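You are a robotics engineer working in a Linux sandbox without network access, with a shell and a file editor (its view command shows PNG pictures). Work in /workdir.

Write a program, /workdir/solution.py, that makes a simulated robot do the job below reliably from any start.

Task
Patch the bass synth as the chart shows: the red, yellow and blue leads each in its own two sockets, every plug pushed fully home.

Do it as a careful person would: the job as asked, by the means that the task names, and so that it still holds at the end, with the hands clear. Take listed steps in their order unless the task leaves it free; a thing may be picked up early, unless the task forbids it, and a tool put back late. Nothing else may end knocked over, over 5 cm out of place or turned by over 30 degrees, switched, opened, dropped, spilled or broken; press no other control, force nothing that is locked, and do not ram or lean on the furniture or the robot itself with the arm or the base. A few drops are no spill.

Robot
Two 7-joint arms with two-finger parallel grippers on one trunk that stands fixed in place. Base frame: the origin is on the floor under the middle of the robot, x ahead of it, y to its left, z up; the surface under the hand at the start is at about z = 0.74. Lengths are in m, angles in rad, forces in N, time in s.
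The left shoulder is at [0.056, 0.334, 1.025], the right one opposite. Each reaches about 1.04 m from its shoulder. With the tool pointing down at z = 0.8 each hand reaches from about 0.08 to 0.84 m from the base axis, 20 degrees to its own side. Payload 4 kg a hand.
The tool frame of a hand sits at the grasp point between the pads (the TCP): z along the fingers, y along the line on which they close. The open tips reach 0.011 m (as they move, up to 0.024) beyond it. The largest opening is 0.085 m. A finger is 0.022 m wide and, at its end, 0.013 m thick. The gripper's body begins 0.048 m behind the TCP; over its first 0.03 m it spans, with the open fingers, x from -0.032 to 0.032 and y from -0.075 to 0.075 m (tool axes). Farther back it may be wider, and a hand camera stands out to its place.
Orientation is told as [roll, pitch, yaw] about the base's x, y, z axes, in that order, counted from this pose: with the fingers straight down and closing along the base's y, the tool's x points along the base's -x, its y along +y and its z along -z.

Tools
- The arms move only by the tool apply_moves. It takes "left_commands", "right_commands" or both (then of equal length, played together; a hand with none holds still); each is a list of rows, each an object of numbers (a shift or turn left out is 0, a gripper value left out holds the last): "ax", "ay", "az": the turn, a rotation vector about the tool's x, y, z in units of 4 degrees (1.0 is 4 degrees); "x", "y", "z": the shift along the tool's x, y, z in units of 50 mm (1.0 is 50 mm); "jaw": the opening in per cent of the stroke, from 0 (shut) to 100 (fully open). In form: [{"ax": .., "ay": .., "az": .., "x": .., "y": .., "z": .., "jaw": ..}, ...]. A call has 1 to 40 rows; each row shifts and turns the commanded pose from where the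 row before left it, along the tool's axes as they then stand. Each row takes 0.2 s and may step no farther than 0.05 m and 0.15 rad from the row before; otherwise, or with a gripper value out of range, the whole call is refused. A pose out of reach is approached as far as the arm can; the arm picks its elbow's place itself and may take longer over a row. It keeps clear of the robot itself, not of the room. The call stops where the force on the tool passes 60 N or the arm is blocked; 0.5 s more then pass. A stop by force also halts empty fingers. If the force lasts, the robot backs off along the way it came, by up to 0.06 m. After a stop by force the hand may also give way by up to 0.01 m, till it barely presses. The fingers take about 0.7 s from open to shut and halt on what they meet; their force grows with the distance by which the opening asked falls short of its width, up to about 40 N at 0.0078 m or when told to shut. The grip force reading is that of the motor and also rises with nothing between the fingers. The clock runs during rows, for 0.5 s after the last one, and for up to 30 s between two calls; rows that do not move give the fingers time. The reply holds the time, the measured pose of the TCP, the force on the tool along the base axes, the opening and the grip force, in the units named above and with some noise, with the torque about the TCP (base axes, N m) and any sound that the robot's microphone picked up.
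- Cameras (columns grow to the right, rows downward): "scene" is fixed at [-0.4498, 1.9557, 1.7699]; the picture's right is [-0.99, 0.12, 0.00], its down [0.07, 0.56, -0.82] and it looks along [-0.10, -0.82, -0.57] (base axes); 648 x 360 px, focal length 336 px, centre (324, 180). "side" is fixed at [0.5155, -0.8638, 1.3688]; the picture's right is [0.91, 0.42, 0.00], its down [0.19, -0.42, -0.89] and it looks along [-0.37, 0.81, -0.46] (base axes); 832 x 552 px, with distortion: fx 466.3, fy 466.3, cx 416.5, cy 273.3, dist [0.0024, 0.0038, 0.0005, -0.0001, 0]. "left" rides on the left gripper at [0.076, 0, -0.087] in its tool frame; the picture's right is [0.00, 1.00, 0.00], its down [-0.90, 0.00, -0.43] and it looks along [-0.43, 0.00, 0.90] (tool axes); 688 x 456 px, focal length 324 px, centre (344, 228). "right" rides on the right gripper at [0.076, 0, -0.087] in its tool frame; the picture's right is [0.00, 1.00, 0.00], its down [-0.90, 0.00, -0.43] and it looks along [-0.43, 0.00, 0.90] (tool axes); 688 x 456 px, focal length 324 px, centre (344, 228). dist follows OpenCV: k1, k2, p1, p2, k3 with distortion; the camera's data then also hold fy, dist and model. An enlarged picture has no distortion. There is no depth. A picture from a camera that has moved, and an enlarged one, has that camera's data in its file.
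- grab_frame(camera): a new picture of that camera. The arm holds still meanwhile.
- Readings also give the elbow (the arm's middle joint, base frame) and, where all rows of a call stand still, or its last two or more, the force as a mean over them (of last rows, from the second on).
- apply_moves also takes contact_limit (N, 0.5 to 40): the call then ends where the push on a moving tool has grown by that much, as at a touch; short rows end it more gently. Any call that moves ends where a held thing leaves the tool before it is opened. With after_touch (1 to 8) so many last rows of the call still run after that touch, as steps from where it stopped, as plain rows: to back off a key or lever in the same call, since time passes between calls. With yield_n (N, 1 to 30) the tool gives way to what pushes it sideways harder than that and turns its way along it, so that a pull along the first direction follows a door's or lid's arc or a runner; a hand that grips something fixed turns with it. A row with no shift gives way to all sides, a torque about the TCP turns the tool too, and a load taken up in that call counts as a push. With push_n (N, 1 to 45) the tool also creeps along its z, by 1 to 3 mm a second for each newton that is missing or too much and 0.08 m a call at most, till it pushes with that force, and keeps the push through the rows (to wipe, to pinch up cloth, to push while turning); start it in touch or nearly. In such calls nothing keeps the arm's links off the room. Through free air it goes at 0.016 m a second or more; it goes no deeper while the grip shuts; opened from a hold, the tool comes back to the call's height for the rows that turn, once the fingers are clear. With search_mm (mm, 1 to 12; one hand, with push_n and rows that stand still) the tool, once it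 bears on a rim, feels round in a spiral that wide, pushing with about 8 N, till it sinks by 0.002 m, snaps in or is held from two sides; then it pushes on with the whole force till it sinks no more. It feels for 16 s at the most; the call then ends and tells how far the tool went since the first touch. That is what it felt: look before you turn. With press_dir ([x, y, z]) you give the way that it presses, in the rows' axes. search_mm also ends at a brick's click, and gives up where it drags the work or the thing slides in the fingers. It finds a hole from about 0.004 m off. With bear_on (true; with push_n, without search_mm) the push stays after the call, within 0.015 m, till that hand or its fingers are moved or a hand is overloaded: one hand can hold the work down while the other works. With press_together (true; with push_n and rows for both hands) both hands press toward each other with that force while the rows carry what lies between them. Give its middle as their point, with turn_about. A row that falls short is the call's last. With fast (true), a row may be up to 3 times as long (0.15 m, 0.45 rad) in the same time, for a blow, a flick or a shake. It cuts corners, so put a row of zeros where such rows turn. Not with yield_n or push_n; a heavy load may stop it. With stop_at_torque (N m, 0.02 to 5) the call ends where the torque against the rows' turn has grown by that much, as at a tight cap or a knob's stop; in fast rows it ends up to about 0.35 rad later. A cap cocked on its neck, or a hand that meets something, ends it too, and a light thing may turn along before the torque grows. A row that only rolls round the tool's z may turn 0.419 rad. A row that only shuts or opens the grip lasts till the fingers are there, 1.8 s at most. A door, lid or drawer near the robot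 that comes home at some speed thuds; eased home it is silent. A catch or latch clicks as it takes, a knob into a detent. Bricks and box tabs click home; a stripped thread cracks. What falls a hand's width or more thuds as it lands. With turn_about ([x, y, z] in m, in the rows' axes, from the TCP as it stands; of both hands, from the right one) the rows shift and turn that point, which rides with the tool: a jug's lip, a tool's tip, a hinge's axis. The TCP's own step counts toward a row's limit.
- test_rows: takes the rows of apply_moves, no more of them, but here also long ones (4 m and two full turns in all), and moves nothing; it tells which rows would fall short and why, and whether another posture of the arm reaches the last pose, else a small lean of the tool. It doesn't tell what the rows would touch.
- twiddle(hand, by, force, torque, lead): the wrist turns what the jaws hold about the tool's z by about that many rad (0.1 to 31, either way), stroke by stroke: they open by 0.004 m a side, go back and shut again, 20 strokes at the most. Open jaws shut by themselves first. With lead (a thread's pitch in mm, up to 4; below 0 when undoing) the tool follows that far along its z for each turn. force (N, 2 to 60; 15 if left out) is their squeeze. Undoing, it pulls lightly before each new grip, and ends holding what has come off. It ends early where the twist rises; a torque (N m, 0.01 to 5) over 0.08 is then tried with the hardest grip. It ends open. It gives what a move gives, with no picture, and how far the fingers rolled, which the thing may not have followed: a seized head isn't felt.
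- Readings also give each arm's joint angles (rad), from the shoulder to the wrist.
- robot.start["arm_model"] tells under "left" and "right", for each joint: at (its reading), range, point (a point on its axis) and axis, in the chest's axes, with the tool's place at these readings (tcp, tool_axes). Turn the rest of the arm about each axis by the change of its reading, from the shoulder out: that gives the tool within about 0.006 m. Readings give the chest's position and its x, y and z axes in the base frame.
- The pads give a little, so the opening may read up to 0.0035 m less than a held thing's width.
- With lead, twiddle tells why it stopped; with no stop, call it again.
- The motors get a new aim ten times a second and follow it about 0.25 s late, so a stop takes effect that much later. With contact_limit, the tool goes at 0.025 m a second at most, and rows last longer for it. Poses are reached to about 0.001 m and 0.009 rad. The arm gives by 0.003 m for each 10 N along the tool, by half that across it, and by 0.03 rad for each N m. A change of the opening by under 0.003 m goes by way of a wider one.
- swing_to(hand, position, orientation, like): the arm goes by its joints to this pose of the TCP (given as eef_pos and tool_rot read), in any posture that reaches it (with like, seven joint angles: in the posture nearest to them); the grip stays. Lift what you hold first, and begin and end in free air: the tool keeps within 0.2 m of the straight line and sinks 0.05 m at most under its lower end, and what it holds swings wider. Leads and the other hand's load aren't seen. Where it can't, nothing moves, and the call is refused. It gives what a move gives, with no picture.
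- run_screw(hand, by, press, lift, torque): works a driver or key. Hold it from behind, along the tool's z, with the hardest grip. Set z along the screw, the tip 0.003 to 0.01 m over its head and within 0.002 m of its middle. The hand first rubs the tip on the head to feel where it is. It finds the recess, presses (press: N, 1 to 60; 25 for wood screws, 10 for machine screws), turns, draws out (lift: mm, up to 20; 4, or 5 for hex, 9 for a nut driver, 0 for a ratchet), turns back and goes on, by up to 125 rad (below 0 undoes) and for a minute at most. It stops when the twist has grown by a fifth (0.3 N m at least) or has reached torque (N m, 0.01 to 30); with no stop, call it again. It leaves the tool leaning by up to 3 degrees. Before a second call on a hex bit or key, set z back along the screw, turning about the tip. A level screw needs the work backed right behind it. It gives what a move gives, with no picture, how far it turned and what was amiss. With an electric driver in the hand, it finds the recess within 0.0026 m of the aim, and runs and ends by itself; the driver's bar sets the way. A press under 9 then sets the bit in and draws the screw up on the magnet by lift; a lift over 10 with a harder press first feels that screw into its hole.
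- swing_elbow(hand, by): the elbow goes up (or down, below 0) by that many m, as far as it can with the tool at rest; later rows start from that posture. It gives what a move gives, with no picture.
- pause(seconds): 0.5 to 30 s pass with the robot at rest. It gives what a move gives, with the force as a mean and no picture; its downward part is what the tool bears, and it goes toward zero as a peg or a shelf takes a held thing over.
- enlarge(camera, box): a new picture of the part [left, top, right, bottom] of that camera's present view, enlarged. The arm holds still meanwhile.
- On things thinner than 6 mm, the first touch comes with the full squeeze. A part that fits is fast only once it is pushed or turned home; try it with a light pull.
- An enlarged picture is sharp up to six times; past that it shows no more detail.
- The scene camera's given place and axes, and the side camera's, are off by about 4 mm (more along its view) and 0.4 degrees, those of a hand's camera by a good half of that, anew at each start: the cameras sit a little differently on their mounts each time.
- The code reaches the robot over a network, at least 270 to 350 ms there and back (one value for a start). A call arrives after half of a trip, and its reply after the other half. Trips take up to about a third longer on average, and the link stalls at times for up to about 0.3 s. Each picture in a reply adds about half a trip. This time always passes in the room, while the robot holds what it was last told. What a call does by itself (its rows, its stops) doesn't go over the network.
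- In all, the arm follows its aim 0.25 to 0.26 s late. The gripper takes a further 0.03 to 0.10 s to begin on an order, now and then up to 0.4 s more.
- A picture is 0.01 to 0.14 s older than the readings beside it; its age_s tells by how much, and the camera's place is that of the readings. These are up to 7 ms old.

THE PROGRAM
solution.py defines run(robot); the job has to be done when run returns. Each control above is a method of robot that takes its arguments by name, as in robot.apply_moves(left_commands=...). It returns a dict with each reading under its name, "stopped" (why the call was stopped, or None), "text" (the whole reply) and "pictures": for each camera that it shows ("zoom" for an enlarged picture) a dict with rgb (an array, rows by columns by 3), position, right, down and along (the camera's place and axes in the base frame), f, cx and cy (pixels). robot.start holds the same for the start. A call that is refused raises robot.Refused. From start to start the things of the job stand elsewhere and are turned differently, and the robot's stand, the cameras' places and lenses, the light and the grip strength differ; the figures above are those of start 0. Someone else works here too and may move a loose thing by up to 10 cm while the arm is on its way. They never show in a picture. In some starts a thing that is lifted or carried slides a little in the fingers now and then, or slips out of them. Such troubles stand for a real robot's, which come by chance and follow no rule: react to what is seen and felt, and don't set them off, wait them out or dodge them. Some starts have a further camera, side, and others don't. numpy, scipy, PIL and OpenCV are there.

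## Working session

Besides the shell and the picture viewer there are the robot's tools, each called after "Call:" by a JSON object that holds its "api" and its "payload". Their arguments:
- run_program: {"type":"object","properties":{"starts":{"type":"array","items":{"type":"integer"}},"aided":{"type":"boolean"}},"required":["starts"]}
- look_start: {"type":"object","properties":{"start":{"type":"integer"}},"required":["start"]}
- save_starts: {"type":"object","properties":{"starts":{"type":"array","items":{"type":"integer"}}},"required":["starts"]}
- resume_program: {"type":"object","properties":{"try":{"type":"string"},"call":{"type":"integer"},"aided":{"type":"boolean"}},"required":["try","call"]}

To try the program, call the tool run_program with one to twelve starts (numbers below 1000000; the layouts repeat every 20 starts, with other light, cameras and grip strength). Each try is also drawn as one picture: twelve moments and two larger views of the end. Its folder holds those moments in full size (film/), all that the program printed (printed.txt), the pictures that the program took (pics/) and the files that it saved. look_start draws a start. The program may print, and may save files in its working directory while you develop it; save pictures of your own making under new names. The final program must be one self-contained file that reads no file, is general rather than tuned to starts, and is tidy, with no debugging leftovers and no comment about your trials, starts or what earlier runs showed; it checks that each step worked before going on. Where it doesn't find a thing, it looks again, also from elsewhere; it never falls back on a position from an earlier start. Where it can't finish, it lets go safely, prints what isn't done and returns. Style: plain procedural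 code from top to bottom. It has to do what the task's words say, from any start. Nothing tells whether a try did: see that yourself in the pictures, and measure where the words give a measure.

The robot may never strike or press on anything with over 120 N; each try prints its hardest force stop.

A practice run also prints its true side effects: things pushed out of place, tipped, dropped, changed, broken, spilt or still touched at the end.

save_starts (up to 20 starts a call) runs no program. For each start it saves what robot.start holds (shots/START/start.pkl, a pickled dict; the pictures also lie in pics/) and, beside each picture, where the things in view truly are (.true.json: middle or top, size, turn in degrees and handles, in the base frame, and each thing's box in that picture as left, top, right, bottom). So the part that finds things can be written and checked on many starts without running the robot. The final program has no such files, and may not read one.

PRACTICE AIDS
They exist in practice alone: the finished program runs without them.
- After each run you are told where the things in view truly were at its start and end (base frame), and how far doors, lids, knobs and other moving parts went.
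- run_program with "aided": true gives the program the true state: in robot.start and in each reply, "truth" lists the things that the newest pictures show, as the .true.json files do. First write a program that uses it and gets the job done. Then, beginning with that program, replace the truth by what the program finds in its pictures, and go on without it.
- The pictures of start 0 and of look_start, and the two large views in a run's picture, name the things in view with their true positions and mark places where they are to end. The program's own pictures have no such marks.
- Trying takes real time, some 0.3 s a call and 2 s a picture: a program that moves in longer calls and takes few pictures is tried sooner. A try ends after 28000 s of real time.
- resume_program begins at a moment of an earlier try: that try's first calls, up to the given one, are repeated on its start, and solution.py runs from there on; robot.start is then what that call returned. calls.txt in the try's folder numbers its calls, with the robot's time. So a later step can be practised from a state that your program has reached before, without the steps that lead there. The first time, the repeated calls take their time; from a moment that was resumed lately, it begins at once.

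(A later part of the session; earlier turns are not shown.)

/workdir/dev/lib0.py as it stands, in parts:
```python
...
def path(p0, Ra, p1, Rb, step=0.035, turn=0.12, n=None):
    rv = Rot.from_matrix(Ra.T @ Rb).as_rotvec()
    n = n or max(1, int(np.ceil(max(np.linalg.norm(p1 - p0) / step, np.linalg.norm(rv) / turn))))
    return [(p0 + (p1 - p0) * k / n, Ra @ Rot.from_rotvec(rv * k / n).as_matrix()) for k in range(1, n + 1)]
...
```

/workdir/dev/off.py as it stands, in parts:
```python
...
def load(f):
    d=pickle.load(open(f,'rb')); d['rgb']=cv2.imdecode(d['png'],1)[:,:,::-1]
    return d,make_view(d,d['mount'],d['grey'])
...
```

```bash
cd /workdir; sed -n 960,1375p dev/core.py
```

```text
def side_by_side(cell):
    """Brings the hands that hold plugs next to each other over the station."""
    rise(cell, cell.held, 0.88)
    glide(cell, {hand: upright(hand, nominal_grip(), station(cell) + [0, 0.09 * SIDE[hand], 0.15], np.pi / 2)
                 for hand in cell.held}, 0.018)


def draw_out(cell, hand):
    """Draws a cable from under the synth's edge: straight up, giving way sideways, so that the synth is not dragged along.

    Such a pull turns the plug in the fingers, so it has to be gripped afresh later.
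    """
    cell.unfit.add(hand)
    for _ in range(40):
        pull = force(cell, hand)
        if pose(cell, hand)[0][2] > 1.12 or np.linalg.norm(pull) > TUG or not holding(cell, hand):
            return
        shift(cell, hand, 0.012 * UP + np.clip(pull * [0.006, 0.006, 0], -0.02, 0.02), 0.005, contact_limit=TUG)


def hand_over(cell, colour, holder):
    """Lifts a lead by the plug in one hand and takes its other plug with the free hand."""
    try:
        rise(cell, [holder], 0.95)
        glide(cell, {holder: lifted_pose(cell, holder)}, 0.012, wary=True)
    except Setback:
        draw_out(cell, holder)
        glide(cell, {holder: lifted_pose(cell, holder)}, 0.012, wary=True)
    cell.reading = cell.robot.pause(seconds=5)
    trace_hang(cell, holder)  #DEV
    if not holding(cell, holder):
        raise Setback(f'the {colour} plug has slipped out of the fingers')
    plug = in_world(cell, holder, cell.held[holder])
    take(cell, OTHER[holder], colour, [hanging_from(plug), np.array([plug[0] - 0.24 * UP, -UP])])


def give_up_grip(cell, hand):
    """Lets one of two held plugs hang again, so that it can be taken afresh."""
    holder = OTHER[hand]
    axes = leaning(hand, np.pi / 2, GRIP_ANGLE)
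    glide(cell, {holder: lifted_pose(cell, holder), hand: (station(cell) + [0, 0.02 * SIDE[hand], 0.175], axes)}, 0.018)
    let_go(cell, hand)
    glide(cell, {hand: (pose(cell, hand)[0] - 0.1 * axes[:, 2], axes)})


def put_down(cell, colour):
    """Lays a held lead out along the front of the synth, or just lowers it if it is caught, and lets go of it."""
    if cell.held and colour not in cell.seated.values():
        try:
            if len(cell.held) == 2:
                side_by_side(cell)
            else:
                rise(cell, cell.held, 0.95)
                glide(cell, {hand: (station(cell) + [-0.02, -0.1 * SIDE[hand], 0.38], lifted_pose(cell, hand)[1])
                             for hand in cell.held}, 0.015, 0.03, wary=True)
            glide(cell, {hand: (station(cell) + [-0.02, 0.13 * SIDE[hand], 0.08], carrying(hand, grip, np.pi / 2))
                         for hand, grip in cell.held.items()}, 0.015, 0.03, wary=True)
        except Setback:
            cell.mistaken += [np.append(in_world(cell, hand, grip)[0, :2], TABLE) for hand, grip in cell.held.items()]
    for hand in list(cell.held):
        shift(cell, hand, (TABLE + 0.028 - pose(cell, hand)[0][2]) * UP, 0.005, contact_limit=3)
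        let_go(cell, hand)
        go_home(cell, hand)


# ---------------------------------------------------------------- plugging in

def tip_of(cell, hand):
    middle, axis = in_world(cell, hand, cell.held[hand])
    return middle + MIDDLE * axis


def depth_in(cell, hand):
    """How far the tip of a held plug is below the sockets' mouths."""
    return cell.synth[2] - tip_of(cell, hand)[2]


def look_at_socket(cell, hand, colour, socket, tip_height=None):
    """Measures the synth and the held plug in one picture, so that the camera's own errors cancel."""
    view = look(cell, hand, hole(cell, socket) + 0.045 * UP, 1.6)
    clear = depth_in(cell, hand) < -0.025
    synth = fit_synth(view, cell.synth, [*cell.seated] + [socket] * (not clear), 2)
    trace('  synth', None if synth is None else (synth - cell.synth) * 1000, spot_nuts(view, cell.synth, cell.seated)[0])  #DEV
    if synth is not None:
        cell.synth = synth
    elif clear:
        raise Setback('the sockets are not where they were')
    if not measure_grip(cell, hand, colour, view, tip_height):
        cell.unfit.add(hand)
        raise Setback(f'the {colour} plug has slid in the fingers')


def find_opening(cell, hand, colour, socket, azimuth):
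    """Lines the plug up over the socket and lets its tip in, trying again beside it where it meets the rim."""
    for height in (0.035, 0.008):
        glide(cell, {hand: upright(hand, cell.held[hand], hole(cell, socket) + height * UP, azimuth)}, 0.012)
        look_at_socket(cell, hand, colour, socket)
    back = outward(hand, azimuth)
    for along, aside in ((0, 0), (0, 0), (1.5, 0), (-1.5, 0), (0, 1.3), (0, -1.3), (3, 0), (-3, 0)):
        aim = hole(cell, socket) + 0.001 * (along * back + aside * np.cross(UP, back))
        settle(cell, hand, upright(hand, cell.held[hand], aim + 0.005 * UP, azimuth))
        trace_tip(cell, hand, socket)  #DEV
        shift(cell, hand, -0.019 * UP, contact_limit=7)
        depth = depth_in(cell, hand)
        trace('  probe depth', depth * 1000, force(cell, hand))  #DEV
        if depth > 0.007 or not holding(cell, hand):
            return
        try:
            look_at_socket(cell, hand, colour, socket, cell.synth[2] if depth < 0.004 else None)
        finally:
            shift(cell, hand, (0.007 + max(depth, 0)) * UP)
    cell.unfit.add(hand)
    raise Setback(f'the {colour} plug does not go into {NAMES[socket]}')


def relax(cell, hand):
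    """Gives way until the hand neither pushes nor pulls."""
    for _ in range(6):
        if np.linalg.norm(force(cell, hand)) < 2.0:
            return
        shift(cell, hand, force(cell, hand) * [0.0002, 0.0002, 0.00035], 0.004)


def push_home(cell, hand):
    """Pushes the plug down, giving way sideways, until it goes no farther; tells whether it snapped in."""
    snapped = False
    for _ in range(16):
        left = SHANK - depth_in(cell, hand)
        if force(cell, hand)[2] > (17 if snapped else 30) or left < -0.008 or not holding(cell, hand):
            break
        give = np.clip(force(cell, hand) * [1, 1, 0] * 0.00015, -0.001, 0.001)
        shift(cell, hand, give - (0.002 if snapped else max(0.003, left / 2)) * UP, contact_limit=20)
        snapped = snapped or heard(cell, 'snap')
        trace('  push', depth_in(cell, hand) * 1000, force(cell, hand), snapped)  #DEV
    return snapped


def standing_out(cell, view, colour, socket):
    """How far short of home the plug in a socket stands, as the view shows it; None if it shows none."""
    synth = fit_synth(view, cell.synth, [*cell.seated, socket], 2)
    home = np.array([on_synth(cell.synth if synth is None else synth, GRID[socket]) + (MIDDLE - SHANK) * UP, -UP])
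    view = tinted(view, colour, (home[0] - view['eye']) @ view['axes'][:, 2])
    trials = np.array([[home[0] + height * UP, -UP] for height in np.arange(-0.002, 0.027, 0.001)])
    stiffness = np.array([np.diag([10000.0, 10000, 0]), np.eye(3) * 100])
    plug = fit_plug([view], trials[np.argmax(agreement([view], trials, 0.0008))], home, stiffness)
    trace_fit(cell, 'seated ' + NAMES[socket], [view], plug, home)  #DEV
    return plug[0, 2] - home[0, 2] if agreement([view], plug) > 0.55 else None


def finish_plug(cell, hand, colour, socket):
    """Pushes the held plug home if the grip allows that, lets go of it and looks how it stands."""
    snapped = stroke(cell.held[hand]) == SHANK and push_home(cell, hand)
    relax(cell, hand)
    let_go(cell, hand)
    height = standing_out(cell, look(cell, hand, hole(cell, socket) + 0.03 * UP, 1.6), colour, socket)
    if snapped or height is not None:
        cell.seated[socket] = colour
        if height is None or height > (0.0015 if snapped else 0.001):
            cell.doubtful.add(socket)
    go_home(cell, hand)


def way_in(cell, hand, grip, socket, seated):
    """The azimuth from which a hand can serve a socket, and the poses that lead to just over it.

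    A hand that has far to turn does so more upright, which keeps its wrist away from the shoulder.
    """
    for _, azimuth in approaches(cell, hand, grip, socket, seated)[:8]:
        path = [upright(hand, grip, hole(cell, socket) + height * UP, azimuth) for height in (0.06, -stroke(grip))]
        if angle_between(pose(cell, hand)[1], path[0][1]) > 0.7:
            position, axes = between(pose(cell, hand), path[0], 0.6)
            path.insert(0, (position + 0.03 * UP, axes @ Rot.from_rotvec([0, -0.4, 0]).as_matrix()))
        if in_reach(cell, hand, path):
            trace('way in', hand, NAMES[socket], np.degrees(azimuth))  #DEV
            return azimuth, path[:-1]
    raise Setback(f'{NAMES[socket]} is out of reach')


def plug_in(cell, hand, colour, socket):
    """Puts the plug in this hand into a socket and lets go of it."""
    rise(cell, [hand], 0.9)
    azimuth, path = way_in(cell, hand, cell.held[hand], socket, cell.seated)
    cell.failed.append((socket, azimuth))
    for goal in path:
        glide(cell, {hand: goal}, 0.015)
    find_opening(cell, hand, colour, socket, azimuth)
    cell.failed.pop()
    finish_plug(cell, hand, colour, socket)


def waiting_pose(cell, hand, socket, busy):
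    """Where a hand waits with its plug, near its socket, while the other hand serves the socket busy."""
    tips = [hole(cell, busy) + 0.14 * outward(hand, azimuth) + 0.07 * UP for azimuth in np.radians(np.arange(50, 101, 10))]
    goals = [upright(hand, cell.held[hand], tip, np.pi / 2) for tip in tips]
    return min(goals, key=lambda goal: strain(hand, goal) + 3 * cable_crowding(cell, goal, cell.seated)
               + 10 * np.linalg.norm(goal[0] - hole(cell, socket)))


def plug_in_first(cell, colour):
    """Carries both plugs of a lead to the synth and puts one of them in."""
    turns = best_turns(cell, cell.chart[colour], list(cell.seated))[1]
    if turns is None:
        raise Setback(f'there is no room at the sockets of the {colour} lead')
    (hand, socket), (waiter, later) = turns
    path = way_in(cell, hand, cell.held[hand], socket, cell.seated)[1]
    glide(cell, {hand: path[0], waiter: waiting_pose(cell, waiter, later, socket)}, 0.015)
    plug_in(cell, hand, colour, socket)


def visit(cell, colour, socket):
    """Brings a free hand up to the plug in a socket: (hand, its pose for the grip, the plug or None)."""
    if not cell.held:
        find_synth(cell)
    others = [other for other in cell.seated if other != socket]
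    costs = [(way[0], hand) for hand in SIDE if hand not in cell.held
             for way in approaches(cell, hand, nominal_grip(), socket, others)[:1]]
    if not costs:
        raise Setback(f'there is no room at {NAMES[socket]}')
    hand = min(costs)[1]
    set_jaw(cell, hand, OPEN)
    azimuth, path = way_in(cell, hand, nominal_grip(), socket, others)
    cell.failed.append((socket, azimuth))
    position, axes = upright(hand, nominal_grip(), hole(cell, socket) - 0.02 * UP, azimuth)
    for goal in [(p + 0.05 * UP, a) for p, a in path[:-1]] + [(position - back * axes[:, 2], axes) for back in (0.11, 0.05)]:
        glide(cell, {hand: goal})
    view = look(cell, hand, hole(cell, socket) + 0.03 * UP, 1.6)
    synth = fit_synth(view, cell.synth, cell.seated, 2)
    cell.synth = cell.synth if synth is None else synth
    height = standing_out(cell, view, colour, socket)
    if height is None:
        if socket in spot_nuts(view, cell.synth, others)[0]:
            del cell.seated[socket]
            cell.doubtful.discard(socket)
        raise Setback(f'no plug is seen in {NAMES[socket]}')
    cell.failed.pop()
    tip = hole(cell, socket) + (height - SHANK) * UP
    return hand, upright(hand, nominal_grip(), tip, azimuth), np.array([tip + MIDDLE * UP, -UP])


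def push_again(cell, colour, socket):
    """Looks closely at a plug that may not be home, and pushes it in if it is not."""
    hand, goal, plug = visit(cell, colour, socket)
    if plug[0, 2] - cell.synth[2] < MIDDLE - SHANK + 0.001:
        cell.doubtful.discard(socket)
        go_home(cell, hand)
    elif close_on(cell, hand, colour, plug, goal):
        cell.doubtful.discard(socket)
        finish_plug(cell, hand, colour, socket)


def unplug(cell, colour, socket):
    """Draws a plug out again, so that its lead can be taken afresh in both hands."""
    hand, goal, plug = visit(cell, colour, socket)
    if not close_on(cell, hand, colour, plug, goal):
        raise Setback(f'the plug in {NAMES[socket]} could not be gripped')
    cell.doubtful.add(socket)
    if not shift(cell, hand, 0.05 * UP, contact_limit=30):
        relax(cell, hand)
        let_go(cell, hand)
        raise Setback(f'the plug in {NAMES[socket]} does not come out')
    del cell.seated[socket]
    cell.doubtful.discard(socket)
    rise(cell, cell.held, 0.95)


# ---------------------------------------------------------------- the job

def is_done(cell, colour):
    return all(socket in cell.seated and socket not in cell.doubtful for socket in cell.chart[colour])


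def next_step(cell, colour):
    """Takes the next step toward having this lead home in its sockets."""
    filled = [socket for socket in cell.chart[colour] if socket in cell.seated]
    empty = [socket for socket in cell.chart[colour] if socket not in cell.seated]
    hands = list(cell.held)
    if len(hands) == 2:
        side_by_side(cell)
        unfit = [hand for hand in hands if hand in cell.unfit or not measure_grip(cell, hand, colour)]
        if unfit:
            give_up_grip(cell, unfit[0])
        else:
            plug_in_first(cell, colour)
    elif cell.doubtful.intersection(filled):
        push_again(cell, colour, min(cell.doubtful.intersection(filled)))
    elif filled and hands and hands[0] not in cell.unfit:
        plug_in(cell, hands[0], colour, empty[0])
    elif filled:
        unplug(cell, colour, filled[0])
    elif hands:
        hand_over(cell, colour, hands[0])
    else:
        hand, plug = easiest_plug(cell, colour)
        cell.mistaken.append(plug[0])
        take(cell, hand, colour, [plug, plug])
        cell.mistaken.pop()


def recover(cell, colour, setbacks):
    """Notes which plugs are still held and clears the free hands away; after several setbacks, lays the lead down."""
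    for hand in SIDE:
        relax(cell, hand)
        if hand in cell.held and not holding(cell, hand):
            let_go(cell, hand)
    for hand in SIDE:
        if hand not in cell.held:
            go_home(cell, hand)
    if setbacks % 3 == 0:
        put_down(cell, colour)
    if len(cell.held) == 2:
        side_by_side(cell)
    find_synth(cell)


def withdraw(cell):
    """Lets go of what is still held and clears both hands away, as far as that can be done."""
    for hand in SIDE:
        try:
            if hand in cell.held:
                let_go(cell, hand)
            go_home(cell, hand)
        except (Setback, cell.robot.Refused) as setback:
            print(f'{hand} hand: {setback}')


def patch(cell, colour):
    """Works on one lead until both its plugs are home, or leaves it lying."""
    setbacks, troubled = 0, False
    for _ in range(60):
        try:
            if troubled:
                troubled = False
                recover(cell, colour, setbacks)
            if is_done(cell, colour) or setbacks >= 15 or cell.reading['time'] > TIME_LIMIT:
                break
            trace_state(cell, colour)  #DEV
            next_step(cell, colour)
        except (Setback, cell.robot.Refused) as setback:
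            print(f'{colour} lead: {setback}')
            trace('SETBACK', colour, setback)  #DEV
            setbacks, troubled = setbacks + 1, True
    try:
        put_down(cell, colour)
    except (Setback, cell.robot.Refused) as setback:
        print(f'{colour} lead: {setback}')
    withdraw(cell)


def review(cell):
    """Looks over the plugs from both sides, and marks those that are not seen to be home."""
    cell.doubtful.update(cell.seated)
    for hand, azimuth in (('right', 80), ('left', 80), ('right', 50), ('left', 50)):
        if not cell.doubtful:
            return
        target = on_synth(cell.synth, GRID.mean(0)) + 0.02 * UP
        try:
            glide(cell, {hand: viewing(cell, hand, target, np.radians(azimuth), np.radians(38), 0.33)}, slack=0.04)
            view = look(cell, hand, target, 2.6)
            for socket in list(cell.doubtful):
                height = standing_out(cell, view, cell.seated[socket], socket)
                if height is not None and height < 0.002:
                    cell.doubtful.discard(socket)
        except (Setback, cell.robot.Refused) as setback:
            print(f'{hand} hand: {setback}')
        withdraw(cell)


def get_ready(cell):
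    """Brings the hands up, finds the synth, sets the cameras right and reads the chart."""
    if not cell.posture:
        glide(cell, {hand: (np.array([0.42, 0.3 * SIDE[hand], 1.12]), pose(cell, hand)[1]) for hand in SIDE}, 0.03)
    for hand in SIDE:
        swing_home(cell, hand)
    if not find_synth(cell):
        raise Setback('the synth was not found')
    for hand in ('right', 'left'):
        calibrate(cell, hand)
        if hand == 'left':
            find_chart(cell, hand)
        go_home(cell, hand)


def run(robot):
    cell = SimpleNamespace(
        robot=robot, reading=robot.start, camera={}, grey={}, mount={}, posture={},
        synth=np.array([0, 0, NUT_TOP, 0]), chart=None, leads={},
        held={}, unfit=set(),  # The plug in each hand, in tool axes, and the hands that hold theirs badly.
        seated={}, doubtful=set(),  # The colour in each socket, and the sockets whose plug may not be home.
        mistaken=[], failed=[])  # Places where no plug could be taken, and ways to a socket that did not work.
    for hand in SIDE:
        position, axes = pose(cell, hand)
        view = make_view(robot.start['pictures'][hand])
        cell.camera[hand] = dict(view, eye=(view['eye'] - position) @ axes, axes=axes.T @ view['axes'])
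        cell.mount[hand], cell.grey[hand] = np.zeros(6), table_grey(view)
    for _ in range(4):
        try:
            get_ready(cell)
            break
        except (Setback, robot.Refused) as setback:
            print(setback)
            trace('SETBACK', setback)  #DEV
    else:
        print('Not done: no lead is patched.')
        return
    order = lead_order(cell)
    trace('chart', cell.chart, order)  #DEV
    for _ in range(3):
        for colour in order:
            patch(cell, colour)
        review(cell)
        if all(is_done(cell, colour) for colour in COLOURS):
            print('All three leads are patched.')
            return
    print('Not done:', ', '.join(f'the {colour} lead' for colour in COLOURS if not is_done(cell, colour)))
```

```bash
cd /workdir; cat dev/faults.py dev/ft.py dev/seg.sh dev/sum.sh dev/build.sh
```

```text
# ======================= fault injection
LAYOUTS = np.array([[.52,.05],[.545,.031],[.555,-.033],[.557,-.035],[.564,0],[.619,-.024],[.589,-.017],[.645,.034],[.54,.002],[.606,-.007],[.649,.036],[.564,-.018],[.53,.013],[.559,-.058],[.629,0],[.522,-.044],[.606,.08],[.534,-.122],[.602,.065],[.606,-.082]])
exec(FAULT_TABLE)
FLT = SimpleNamespace(colour=None, todo=None, two=False)
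def _slip(cell, hand):
    trace('INJECT slip', hand)
    set_jaw(cell, hand, 45); cell.robot.pause(seconds=1); set_jaw(cell, hand, 0)
def _due(name):
    if FLT.todo.get(FLT.colour) == name:
        del FLT.todo[FLT.colour]; trace('INJECT', FLT.colour, name); return True
_trace_state = trace_state
def trace_state(cell, colour):
    if FLT.todo is None:
        k = int(np.argmin(np.linalg.norm(LAYOUTS - cell.synth[:2], axis=1)))
        FLT.todo = dict(zip(('blue', 'yellow', 'red'), FAULTS.get(k, '- - -').split())); trace('FAULTS', k, FLT.todo)
    if colour != FLT.colour: FLT.two = False
    FLT.colour = colour
    if _due('two'): FLT.two = True
    if len(cell.held) == 2 and _due('synth') or len(cell.held) == 1 and colour in cell.seated.values() and _due('synth2'):
        cell.synth = cell.synth + [-0.02, -0.06, 0, 0.12]
    if colour not in cell.seated.values() and (len(cell.held) == 1 and _due('put1') or len(cell.held) == 2 and _due('put2')): put_down(cell, colour)
    _trace_state(cell, colour)
_glide = glide
def glide(cell, goals, *a, **k):
    _glide(cell, goals, *a, **k)
    if FLT.todo is None: return
    f = sys._getframe(1); c1, c2 = f.f_code.co_name, f.f_back.f_code.co_name
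    hands = list(goals); n = list(cell.seated.values()).count(FLT.colour)
    if c1 == 'hand_over' and _due('lift') or (c1, c2) == ('rise', 'hand_over') and _due('lift0'): _slip(cell, hands[0])
    if c1 == 'close_on' and len(cell.held) == 1 and _due('holder'): _slip(cell, OTHER[hands[0]])
    if c1 == 'side_by_side' and len(hands) == 2:
        if _due('sideL'): _slip(cell, 'left')
        if _due('sideR'): _slip(cell, 'right')
    if c1 == 'plug_in_first':
        if _due('first'): _slip(cell, hands[0])
        if _due('waiter'): _slip(cell, hands[1])
    if c1 == 'find_opening':
        if n == 0 and _due('wait2'): _slip(cell, OTHER[hands[0]])
        if n == 1 and _due('second'): _slip(cell, hands[0])
_stroke = stroke
def stroke(grip):
    f = sys._getframe(1)
    if FLT.two and f.f_code.co_name == 'finish_plug' and f.f_back.f_code.co_name == 'plug_in': return min(STARTED, _stroke(grip))
    return _stroke(grip)
_easiest = easiest_plug
def easiest_plug(cell, colour):
    hand, plug = _easiest(cell, colour)
    if _due('lead'): plug = np.array([plug[0] + [-0.06, 0.07, 0], Rot.from_rotvec([0, 0, 0.5]).apply(plug[1])])
    return hand, plug

FAULT_TABLE = """FAULTS = {1: 'put1 - put1', 4: '- put1 put2', 5: 'put2 put1 -', 0: 'put1 put1 -', 8: '- holder put1'}"""
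#!/bin/sh
# seg.sh run pattern before after [width]
grep -m1 -B$3 -A$4 -E "$2" runs/$1/log.txt | grep -v '^  reach every' | sed -E 's/ F\[/ F[/; s/, /,/g; s/stopped in row/row/; s/the force on the tool changed by as much as was asked.*/TOUCH/' | cut -c1-${5:-230}
#!/bin/sh
for r in runs/$1_start*; do echo $r $(stat -c %y $r/v001.pkl $r/log.txt | cut -c12-19) $(grep -c '^== step' $r/log.txt) steps, probes $(grep 'probe depth' $r/log.txt | awk '{printf "%.0f ", $3}'); sh dev/brief.sh $r 150 | grep -E 'SETBACK|STOP|None' | grep -v -E 'close_on<take STOP|push_home.* STOP|find_opening.* STOP' | uniq -c | head -${2:-8}; done
#!/bin/sh
# build.sh dev [extra.py] | final
cd /workdir
if [ "$1" = final ]; then grep -v '#DEV' dev/core.py > solution.py; else cat dev/core.py dev/hook.py $2 > solution.py; fi
python -m py_compile solution.py && wc -l solution.py
```

```bash
cd /workdir; sh dev/seg.sh 027_start44 'INJECT red put2' 2 60
```

```text
  short [-0.2252,-0.5655,-0.2683]
~646.1 #297 set_jaw<close_on<take L [0.3941,-0.0192,0.9201] F[-0.1,0.1,-0.1] o0.0127 q[-0.5,1.2,-1.4,2.1,1.0,0.3,0.3] e1.18 
INJECT red put2
~655.5 #298 travel<glide<glide R [0.3856,-0.1048,0.9526] F[0.8,-0.3,0.2] o0.0133 q[-0.9,1.2,-1.5,2.2,0.5,0.5,0.9] e1.19 L [0.3847,0.1051,0.9531] F[-0.1,-0.4,0.0] o0.0127 q[-0.9,1.4,-1.7,2.2,0.9,0.6,0.5] e1.12 
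~661.8 #299 travel<glide<glide R [0.3682,-0.1268,0.8426] F[0.8,-0.6,-0.1] o0.0133 q[0.2,0.7,-0.8,1.9,0.7,1.1,0.2] e1.35 L [0.369,0.1267,0.8429] F[0.1,0.9,-0.9] o0.0127 q[0.0,0.9,-1.1,1.9,0.9,1.2,-0.0] e1.31 STOP row 24 (left hand)
~668.4 #300 travel<glide<glide R [0.3851,-0.1049,0.9531] F[0.0,-0.9,-0.8] o0.0133 q[-1.0,1.2,-1.5,2.2,0.5,0.4,0.9] e1.20 L [0.3856,0.1054,0.9533] F[-0.5,0.0,-0.4] o0.0127 q[-0.9,1.3,-1.7,2.2,0.9,0.6,0.5] e1.13  stops so far: 1
~675.7 #301 shift<put_down<trace_state R [0.3862,-0.1056,0.8046] F[-1.0,1.3,1.0] o0.0133 q[-0.8,1.4,-1.1,2.2,0.7,0.2,1.1] e1.11 STOP row 32 (right hand): TOUCH
~677.4 #302 set_jaw<let_go<put_down R [0.3862,-0.1055,0.8047] F[-0.2,0.5,-0.3] o0.0239 q[-0.8,1.4,-1.1,2.2,0.7,0.2,1.1] e1.11  stops so far: 1
~679.8 #303 shift<let_go<put_down R [0.3856,-0.1401,0.8278] F[0.1,-0.2,-0.4] o0.0239 q[-1.0,1.4,-1.2,2.2,0.7,0.3,1.1] e1.11  stops so far: 1
~687.7 #304 travel<back_out<go_home R [0.3857,-0.1733,0.9985] F[-0.5,-0.2,0.4] o0.0239 q[-1.2,1.2,-1.7,2.1,0.4,0.7,1.0] e1.19  stops so far: 1
~690.0 #305 travel<glide<glide R [0.421,-0.3604,1.0384] F[0.1,-0.6,0.3] o0.0239 q[-1.3,1.1,-1.7,1.7,0.4,1.4,1.2] e1.21  stops so far: 1
~697.3 #306 shift<put_down<trace_state L [0.385,0.1047,0.8025] F[-0.4,0.4,0.8] o0.0127 q[-0.9,1.5,-1.3,2.2,1.2,0.4,0.6] e1.05 STOP row 32 (left hand): TOUCH
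~698.5 #307 set_jaw<let_go<put_down L [0.385,0.1047,0.8025] F[-0.6,0.5,0.5] o0.0241 q[-0.9,1.5,-1.3,2.2,1.2,0.4,0.6] e1.05  stops so far: 1
~700.9 #308 shift<let_go<put_down L [0.3849,0.1386,0.8252] F[0.1,-0.2,-0.8] o0.0241 q[-1.0,1.6,-1.4,2.2,1.1,0.5,0.7] e1.04  stops so far: 1
~708.9 #309 travel<back_out<go_home L [0.3841,0.1727,0.9997] F[0.8,-0.9,0.7] o0.0241 q[-1.1,1.3,-1.9,2.1,0.6,0.9,0.7] e1.12  stops so far: 1
~711.2 #310 travel<glide<glide L [0.4219,0.361,1.038] F[0.7,0.9,-0.1] o0.0241 q[-1.3,1.3,-2.0,1.7,0.6,1.5,1.0] e1.14  stops so far: 1
== step #310 t=711 red held () unfit () seated (1,10,9,7) doubtful ()
[v058 left easiest_plug]
[v059 right easiest_plug]
plugs red ((0.760,[[0.2571,0.3477,0.7465],[-0.1698,0.9809,-0.0948]]),(0.850,[[0.3651,0.4493,0.7465],[-0.1545,-0.9384,0.3089]])) options ((2.180,left,[0.2571,0.3477,0.7465]),(2.760,right,[0.2571,0.3477,0.7465]),(4.410,left,[0.3651,
~716.3 #313 set_jaw<take<next_step L [0.4219,0.3607,1.0379] F[0.6,-1.2,-1.1] o0.0241 q[-1.3,1.3,-2.0,1.7,0.6,1.5,1.0] e1.14  stops so far: 1
~721.1 #315 travel<glide<glide L [0.3173,0.3084,0.9121] F[0.3,-0.2,-0.3] o0.0241 q[-0.2,0.7,-1.2,2.1,0.8,1.6,-0.0] e1.35  heard: thud,thud,thud stops so far: 1
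[v060 left sight_plug]
~723.4 #317 travel<glide<glide L [0.2186,0.2919,0.9149] F[-0.2,0.2,0.5] o0.0241 q[-0.1,0.6,-1.3,2.3,0.6,1.4,-0.2] e1.37  stops so far: 1
[v061 left sight_plug]
 FIT sight None
~725.7 #320 travel<glide<glide L [0.219,0.2908,0.9127] F[-0.6,-0.8,-0.1] o0.0241 q[-0.1,0.6,-1.3,2.3,0.6,1.4,-0.2] e1.37  stops so far: 1
[v062 left sight_plug]
~727.9 #322 travel<glide<glide L [0.3177,0.3092,0.9116] F[-0.2,0.1,0.5] o0.0241 q[-0.2,0.7,-1.2,2.1,0.8,1.6,-0.0] e1.34  stops so far: 1
[v063 left sight_plug]
 FIT sight None
SETBACK red the red plug could not be taken
~733.0 #324 travel<back_out<go_home L [0.3221,0.2864,1.0004] F[0.3,-0.1,-0.1] o0.0241 q[-0.2,0.6,-1.3,1.9,0.7,1.8,0.1] e1.38  stops so far: 1
~737.0 #325 travel<glide<glide L [0.4193,0.3612,1.0381] F[0.4,-0.3,-0.2] o0.0241 q[-1.3,1.3,-2.0,1.7,0.6,1.5,1.0] e1.14  stops so far: 1
[v064 right <genexpr>]
== step #326 t=737 red held () unfit () seated (1,10,9,7) doubtful ()
[v065 left easiest_plug]
[v066 right easiest_plug]
plugs red ((0.760,[[0.3656,0.4493,0.7464],[-0.129,-0.943,0.3068]]),(0.760,[[0.3656,0.4493,0.7464],[-0.1295,-0.9431,0.3061]]),(0.750,[[0.3651,0.4492,0.7464],[-0.1509,-0.9396,0.3073]])) options ((4.780,left,[0.3656,0.4493,0.7464]),(
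~743.2 #329 set_jaw<take<next_step L [0.4193,0.3612,1.038] F[-0.2,-0.3,-1.0] o0.0241 q[-1.3,1.3,-2.0,1.7,0.6,1.5,1.0] e1.15  stops so far: 1
~747.5 #331 travel<glide<glide L [0.4419,0.604,0.8008] F[-0.7,0.2,0.5] o0.0241 q[-1.2,1.6,-1.5,0.8,0.7,1.9,2.0] e1.01  stops so far: 1
[v067 left sight_plug]
~749.9 #333 travel<glide<glide L [0.338,0.6176,0.8039] F[-0.5,0.5,-0.1] o0.0241 q[-1.5,1.6,-1.4,1.1,0.7,1.9,2.0] e1.03  stops so far: 1
[v068 left sight_plug]
 FIT sight None
~752.4 #336 travel<glide<glide L [0.34,0.6185,0.8043] F[-0.5,-0.5,-0.5] o0.0241 q[-1.5,1.6,-1.4,1.1,0.7,1.9,2.0] e1.03  stops so far: 1
[v069 left sight_plug]
~755.5 #338 travel<glide<glide L [0.438,0.6052,0.8023] F[0.3,-0.3,-0.4] o0.0241 q[-1.2,1.6,-1.4,0.9,0.6,1.9,2.0] e1.03  stops so far: 1
[v070 left sight_plug]
 FIT sight None
SETBACK red the red plug could not be taken
~763.1 #340 travel<back_out<go_home L [0.4426,0.6265,0.9382] F[0.1,-0.4,-0.3] o0.0241 q[-1.1,1.2,-0.8,0.7,0.0,2.0,2.2] e1.18  stops so far: 1
~766.1 #341 travel<glide<glide L [0.4175,0.3619,1.0391] F[-0.4,-0.4,-0.5] o0.0241 q[-1.2,0.6,-0.9,1.7,-0.3,1.4,2.0] e1.38  stops so far: 1
~770.7 #342 go_home<recover<patch L [0.4206,0.3621,1.0375] F[-0.1,0.0,-0.1] o0.0241 q[-1.3,1.3,-1.9,1.7,0.5,1.5,1.0] e1.15  stops so far: 1
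[v071 right <genexpr>]
== step #343 t=771 red held () unfit () seated (1,10,9,7) doubtful ()
[v072 left easiest_plug]
[v073 right easiest_plug]
plugs red ((0.780,[[0.3658,0.4489,0.7465],[-0.1319,-0.9377,0.3214]])) options ()
```

```bash
cd /workdir; sh dev/seg.sh 027_start45 'INJECT blue put2' 2 70; ls runs/027_start44 | head -30; ls runs/027_start44/film runs/027_start45/film
```

```text
  short [-0.5714,0.7635,0.1396]
~141.9 #56 set_jaw<close_on<take L [0.4448,-0.0152,0.9204] F[-0.3,-0.4,0.3] o0.0129 q[-0.6,1.3,-1.4,2.0,0.9,0.4,0.5] e1.14 
INJECT blue put2
~145.5 #57 travel<glide<glide R [0.4376,-0.1037,0.9524] F[-0.6,0.0,0.4] o0.0134 q[-0.9,1.0,-1.3,2.0,0.0,0.5,1.4] e1.24 L [0.4401,0.105,0.952] F[0.2,0.6,0.1] o0.0129 q[-0.9,1.4,-1.7,2.0,0.8,0.7,0.7] e1.12 
~151.9 #58 travel<glide<glide R [0.4231,-0.1268,0.8427] F[0.0,-0.1,0.3] o0.0134 q[0.3,0.7,-0.5,1.8,0.6,1.0,0.5] e1.36 L [0.4223,0.126,0.8444] F[1.0,-0.1,0.1] o0.0129 q[0.0,0.9,-1.0,1.8,0.9,1.3,0.2] e1.30 STOP row 24 (left hand): t
~158.6 #59 travel<glide<glide R [0.4391,-0.1036,0.9537] F[0.7,0.9,-1.2] o0.0134 q[-0.9,1.0,-1.3,2.0,0.0,0.5,1.4] e1.25 L [0.4398,0.1041,0.9514] F[-0.2,0.2,0.0] o0.0129 q[-0.9,1.3,-1.6,2.0,0.7,0.7,0.7] e1.13  stops so far: 1
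~165.9 #60 shift<put_down<trace_state R [0.4375,-0.1018,0.8042] F[-0.6,0.2,1.5] o0.0134 q[-0.8,1.3,-1.1,2.1,0.2,0.3,1.6] e1.13 STOP row 32 (right hand): TOUCH
~167.1 #61 set_jaw<let_go<put_down R [0.4374,-0.102,0.8042] F[0.1,-0.1,-0.2] o0.0236 q[-0.8,1.3,-1.1,2.1,0.2,0.3,1.6] e1.13  stops so far: 1
~169.8 #62 shift<let_go<put_down R [0.4366,-0.1356,0.8247] F[0.0,0.0,0.6] o0.0236 q[-0.9,1.3,-1.1,2.1,0.2,0.4,1.6] e1.15  stops so far: 1
~177.8 #63 travel<back_out<go_home R [0.4368,-0.1702,1.0002] F[-0.5,-0.3,0.2] o0.0236 q[-1.1,1.0,-1.4,1.9,0.0,0.8,1.4] e1.26  stops so far: 1
~180.2 #64 travel<glide<glide R [0.4204,-0.3628,1.0376] F[0.0,0.0,0.3] o0.0236 q[-1.4,0.9,-1.5,1.7,0.1,1.3,1.5] e1.29  stops so far: 1
~182.7 #65 go_home<put_down<trace_state R [0.4201,-0.3603,1.039] F[0.1,-0.2,0.1] o0.0236 q[-1.3,1.3,-1.9,1.7,0.5,1.5,1.0] e1.15  stops so far: 1
~189.9 #66 shift<put_down<trace_state L [0.4395,0.1056,0.8036] F[-0.2,0.8,0.9] o0.0129 q[-0.9,1.6,-1.3,2.1,1.0,0.5,0.8] e1.03 STOP row 32 (left hand): TOUCH
~191.6 #67 set_jaw<let_go<put_down L [0.4395,0.1057,0.8036] F[-0.1,0.2,-0.1] o0.0236 q[-0.9,1.6,-1.3,2.1,1.0,0.5,0.8] e1.03  stops so far: 1
~194.3 #68 shift<let_go<put_down L [0.4407,0.1379,0.8266] F[0.5,-0.6,0.1] o0.0236 q[-0.9,1.6,-1.4,2.0,0.9,0.6,0.9] e1.04  stops so far: 1
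~202.3 #69 travel<back_out<go_home L [0.4398,0.1709,0.9975] F[0.4,1.1,-0.3] o0.0236 q[-1.0,1.3,-1.8,1.9,0.6,0.9,0.8] e1.13  stops so far: 1
~204.7 #70 travel<glide<glide L [0.4215,0.3634,1.0394] F[0.3,0.1,-0.8] o0.0236 q[-1.3,1.3,-1.9,1.6,0.5,1.5,1.0] e1.16  stops so far: 1
== step #70 t=205 blue held () unfit () seated () doubtful ()
[v017 left easiest_plug]
[v018 right easiest_plug]
plugs blue ((0.830,[[0.5718,-0.4528,0.7464],[-0.9849,0.1548,0.0769]])) options ((4.760,right,[0.5718,-0.4528,0.7464]))
~209.3 #73 set_jaw<take<next_step R [0.4201,-0.3609,1.0386] F[-0.8,-0.6,0.0] o0.0236 q[-1.3,1.3,-1.9,1.7,0.5,1.5,1.0] e1.15  stops so far: 1
~215.4 #75 travel<glide<glide R [0.539,-0.3926,0.9131] F[0.3,0.4,-0.4] o0.0236 q[-0.6,0.8,-1.0,1.5,0.7,1.3,-0.6] e1.32  stops so far: 1
[v019 right sight_plug]
~218.1 #77 travel<glide<glide R [0.5233,-0.4915,0.9174] F[-0.2,0.7,0.3] o0.0236 q[-0.8,0.8,-1.0,1.4,0.7,1.3,-0.4] e1.32  stops so far: 1
[v020 right sight_plug]
 FIT sight None
~220.3 #80 travel<glide<glide R [0.5253,-0.4912,0.9166] F[-0.6,0.1,-0.2] o0.0236 q[-0.8,0.8,-1.0,1.4,0.7,1.3,-0.4] e1.32  stops so far: 1
[v021 right sight_plug]
~222.7 #82 travel<glide<glide R [0.5405,-0.394,0.9119] F[0.6,-1.0,-0.4] o0.0236 q[-0.6,0.8,-1.0,1.5,0.7,1.3,-0.6] e1.32  stops so far: 1
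[v022 right sight_plug]
 FIT sight None
SETBACK blue the blue plug could not be taken
~227.6 #84 travel<back_out<go_home R [0.5444,-0.3919,1.0016] F[-0.2,0.7,-0.2] o0.0236 q[-0.6,0.7,-1.0,1.3,0.6,1.5,-0.5] e1.34  stops so far: 1
~232.5 #85 travel<glide<glide R [0.4194,-0.3616,1.038] F[-0.8,-0.7,0.0] o0.0236 q[-1.3,1.3,-1.9,1.7,0.5,1.5,1.0] e1.16  stops so far: 1
[v023 right <genexpr>]
== step #86 t=232 blue held () unfit () seated () doubtful ()
[v024 left easiest_plug]
[v025 right easiest_plug]
plugs blue ((0.780,[[0.2604,0.33,0.7465],[-0.0329,0.9938,-0.1057]]),(0.740,[[0.5646,-0.454,0.7464],[-0.8778,0.1467,0.4561]])) options ((2.300,left,[0.2604,0.33,0.7465]),(2.760,right,[0.2604,0.33,0.7465]))
~238.7 #89 set_jaw<take<next_step L [0.4215,0.3634,1.0394] F[-0.5,0.1,-1.2] o0.0236 q[-1.3,1.3,-1.9,1.6,0.5,1.5,1.0] e1.16  stops so far: 1
~243.6 #91 travel<glide<glide L [0.3111,0.2836,0.9118] F[0.1,-0.1,-0.5] o0.0236 q[-0.1,0.7,-1.1,2.1,0.8,1.5,0.0] e1.36  heard: thud stops so far: 1
[v026 left sight_plug]
~246.0 #93 travel<glide<glide L [0.2142,0.2833,0.9165] F[0.2,0.2,0.2] o0.0236 q[0.0,0.5,-1.3,2.3,0.6,1.4,-0.2] e1.39  stops so far: 1
[v027 left sight_plug]
 FIT sight 1.000 [[0.3365,0.3338,0.7461],[0.9844,-0.1743,0.0239]] d [76.1,3.8,-0.4] deg 102.019 TRUE err [-0.7,0.6,-0.6] tilt 88.629 90
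~251.6 #96 travel<glide<glide L [0.3732,0.2749,0.9115] F[0.8,0.7,-0.1] o0.0236 q[-0.3,0.8,-0.8,1.6,0.4,1.6,-0.4] e1.32  stops so far: 1
[v028 left sight_plug]
~254.2 #98 travel<glide<glide L [0.3922,0.3782,0.9113] F[0.2,-0.2,0.1] o0.0236 q[-0.5,0.8,-0.8,1.6,0.5,1.6,-0.2] e1.32  stops so far: 1
[v029 left sight_plug]
 FIT sight 0.986 [[0.3366,0.3331,0.7469],[0.9872,-0.1596,0.0001]] d [0.0,-0.8,0.8] deg 1.614 TRUE err [-0.6,-0.0,-0.1] tilt 89.994 90
~257.3 #101 travel<glide<glide L [0.4099,0.3191,0.8578] F[0.1,0.8,-0.8] o0.0236 q[-0.3,0.9,-0.7,1.5,0.4,1.5,-0.4] e1.28  stops so far: 1
~258.9 #102 travel<glide<glide L [0.3724,0.3285,0.7982] F[0.5,-0.3,-0.1] o0.0236 q[-0.4,1.0,-0.7,1.7,0.5,1.3,-0.4] e1.26  stops so far: 1
[v030 left close_on]
 FIT last look 0.761 [[0.3372,0.3326,0.7473],[0.9876,-0.1569,-0.0005]] d [0.7,-0.5,0.4] deg 0.158 TRUE err [0.1,-0.5,0.2] tilt 89.971 90
~260.7 #104 travel<glide<glide L [0.3672,0.3272,0.7904] F[0.0,-0.4,0.8] o0.0236 q[-0.4,1.0,-0.7,1.7,0.5,1.3,-0.4] e1.27  stops so far: 1
~262.8 #105 shift<close_on<take L [0.3558,0.3285,0.7733] F[0.2,-0.4,0.3] o0.0236 q[-0.4,1.0,-0.7,1.8,0.5,1.3,-0.4] e1.26  stops so far: 1
~265.1 #106 shift<close_on<take L [0.3505,0.3309,0.7659] F[-0.7,0.8,0.7] o0.0236 q[-0.4,1.0,-0.7,1.8,0.6,1.2,-0.5] e1.25 STOP row 7 (left hand): TOUCH
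~266.3 #107 shift<close_on<take L [0.3507,0.3307,0.766] F[-1.1,0.0,0.4] o0.0236 q[-0.4,1.0,-0.7,1.8,0.6,1.2,-0.5] e1.25  stops so far: 1
  short [-0.7689,0.2942,0.5749]
~267.8 #108 set_jaw<close_on<take L [0.3507,0.3306,0.7662] F[-0.4,-0.6,1.2] o0.0128 q[-0.4,1.0,-0.7,1.8,0.5,1.2,-0.5] e1.25  stops so far: 1
== step #108 t=268 blue held (left) unfit () seated () doubtful ()
~276.2 #109 travel<glide<glide L [0.3508,0.3307,0.9497] F[0.3,0.0,-1.0] o0.0128 q[-0.4,0.7,-0.8,1.6,0.3,1.6,-0.3] e1.36  stops so far: 1
~288.5 #110 travel<glide<glide L [0.4181,0.176,1.1671] F[-0.3,-0.8,-0.1] o0.0128 q[1.0,0.5,0.9,1.0,0.0,2.0,1.1] e1.38  stops so far: 1
~289.8 #111 travel<glide<glide L [0.4188,0.1747,1.1699] F[-0.3,-0.3,-0.5] o0.0128 q[1.1,0.5,0.9,1.0,0.0,2.0,1.1] e1.39  stops so far: 1
~291.0 #112 travel<glide<glide L [0.4192,0.1718,1.1731] F[0.1,-0.6,0.0] o0.0128 q[1.1,0.5,0.9,1.0,0.0,2.1,1.1] e1.38  stops so far: 1
~292.3 #113 travel<glide<glide L [0.4205,0.1685,1.1776] F[-0.9,0.4,-0.4] o0.0128 q[1.1,0.5,0.9,1.0,0.0,2.1,1.1] e1.38  stops so far: 1
SETBACK blue a pose was not reached
calls.txt
f011.jpg
f012.jpg
f013.jpg
f014.jpg
f015.jpg
f016.jpg
f017.jpg
f018.jpg
f019.jpg
f020.jpg
f021.jpg
f022.jpg
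f023.jpg
f024.jpg
f025.jpg
f026.jpg
f027.jpg
f028.jpg
f031.jpg
f032.jpg
f033.jpg
f036.jpg
f037.jpg
f038.jpg
f039.jpg
f040.jpg
f041.jpg
f042.jpg
f043.jpg
runs/027_start44/film:
00_0s.png
01_46s.png
02_94s.png
03_162s.png
04_233s.png
05_338s.png
06_480s.png
07_662s.png
08_865s.png
09_1068s.png
10_1253s.png
11_1450s.png

runs/027_start45/film:
00_0s.png
01_43s.png
02_87s.png
03_166s.png
04_244s.png
05_353s.png
06_491s.png
07_690s.png
08_903s.png
09_1113s.png
10_1305s.png
11_1478s.png
```

```bash
cd /workdir; cat dev/off.py | head -30; cat dev/mont.py; ls runs/027_start45/pics | head -40; python - <<'EOF'
import sys; sys.path.insert(0,'dev')
import pickle, numpy as np
from PIL import Image
for r,ks in (('027_start44',(58,59)),('027_start45',(17,18))):
    for k in ks:
        d=pickle.load(open(f'runs/{r}/v{k:03d}.pkl','rb'))
        print(type(d), d.keys() if hasattr(d,'keys') else len(d))
EOF
```

```text
import sys,pickle,glob,time
exec(open('/workdir/dev/core.py').read())
np.set_printoptions(precision=3,suppress=True,linewidth=200)
def trace(*a): pass
def load(f):
    d=pickle.load(open(f,'rb')); d['rgb']=cv2.imdecode(d['png'],1)[:,:,::-1]
    return d,make_view(d,d['mount'],d['grey'])
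def draw(v,plug,name):
    im=np.ascontiguousarray(v['rgb'][:,:,::-1]).copy(); pts,n,shown=outline(plug,v['eye'])
    for u,w in zip(project(v,pts[shown]),project(v,(pts+n*0.0006)[shown])):
        cv2.line(im,tuple(int(k) for k in np.round(u)),tuple(int(k) for k in np.round(w)),(0,255,0),1)
    cv2.circle(im,tuple(int(k) for k in np.round(project(v,plug[0]+plug[1]*MIDDLE))),2,(255,0,255),-1)
    cv2.imwrite(name,im)
def truth_err(d,plug):
    c=plug[0]+plug[1]*(MIDDLE-0.039); ts=[t for t in d['truth'] if t['name']=='patch plug']
    if not ts: return 'no truth'
    t=min(ts,key=lambda t:np.linalg.norm(t['centre']-c))
    return f"err {np.round((c-t['centre'])*1000,1)} tilt {np.degrees(np.arccos(abs(plug[1,2]))):.1f}/{t['tilt']}"
import sys
from PIL import Image, ImageDraw
out=sys.argv[1]; cols=int(sys.argv[2]); sc=float(sys.argv[3]); fs=sys.argv[4:]
w,h=int(688*sc),int(456*sc)
W=Image.new('RGB',(w*cols,h*((len(fs)+cols-1)//cols)))
for j,f in enumerate(fs):
    rot=f.endswith('@'); f=f.rstrip('@')
    im=Image.open(f).convert('RGB')
    if rot: im=im.rotate(180)
    k=min(w/im.width,h/im.height); im=im.resize((int(im.width*k),int(im.height*k)),Image.LANCZOS)
    ImageDraw.Draw(im).text((3,3),'/'.join(f.split('/')[-3:])[-40:],fill=(0,255,0))
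    W.paste(im,((j%cols)*w,(j//cols)*h))
W.save(out)
000_left.json
000_left.png
000_right.json
000_right.png
000_scene.json
000_scene.png
000_side.json
000_side.png
006_right.json
006_right.png
008_zoom.json
008_zoom.png
011_zoom.json
011_zoom.png
014_zoom.json
014_zoom.png
019_zoom.json
019_zoom.png
022_zoom.json
022_zoom.png
024_zoom.json
024_zoom.png
027_zoom.json
027_zoom.png
032_left.json
032_left.png
033_right.json
033_right.png
038_zoom.json
038_zoom.png
041_zoom.json
041_zoom.png
046_zoom.json
046_zoom.png
062_zoom.json
062_zoom.png
064_zoom.json
064_zoom.png
069_zoom.json
069_zoom.png
<class 'dict'> dict_keys(['position', 'right', 'down', 'along', 'f', 'cx', 'cy', 'age_s', 'png', 'mount', 'grey', 'pose', 'hand', 'synth', 'held', 'seated', 'truth', 'caller'])
<class 'dict'> dict_keys(['position', 'right', 'down', 'along', 'f', 'cx', 'cy', 'age_s', 'png', 'mount', 'grey', 'pose', 'hand', 'synth', 'held', 'seated', 'truth', 'caller'])
<class 'dict'> dict_keys(['position', 'right', 'down', 'along', 'f', 'cx', 'cy', 'age_s', 'png', 'mount', 'grey', 'pose', 'hand', 'synth', 'held', 'seated', 'truth', 'caller'])
<class 'dict'> dict_keys(['position', 'right', 'down', 'along', 'f', 'cx', 'cy', 'age_s', 'png', 'mount', 'grey', 'pose', 'hand', 'synth', 'held', 'seated', 'truth', 'caller'])
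```

```bash
cd /workdir; mkdir -p /tmp/v; python - <<'EOF'
import pickle, numpy as np
for r,ks in (('027_start44',(58,59)),('027_start45',(17,18))):
    for k in ks:
        d=pickle.load(open(f'runs/{r}/v{k:03d}.pkl','rb'))
        open(f'/tmp/v/{r}_{k}.png','wb').write(bytes(d['png']))
EOF
python dev/mont.py /tmp/v/m.png 2 1 /tmp/v/027_start44_58.png /tmp/v/027_start44_59.png /tmp/v/027_start45_17.png /tmp/v/027_start45_18.png
```

```text
(no output)
```

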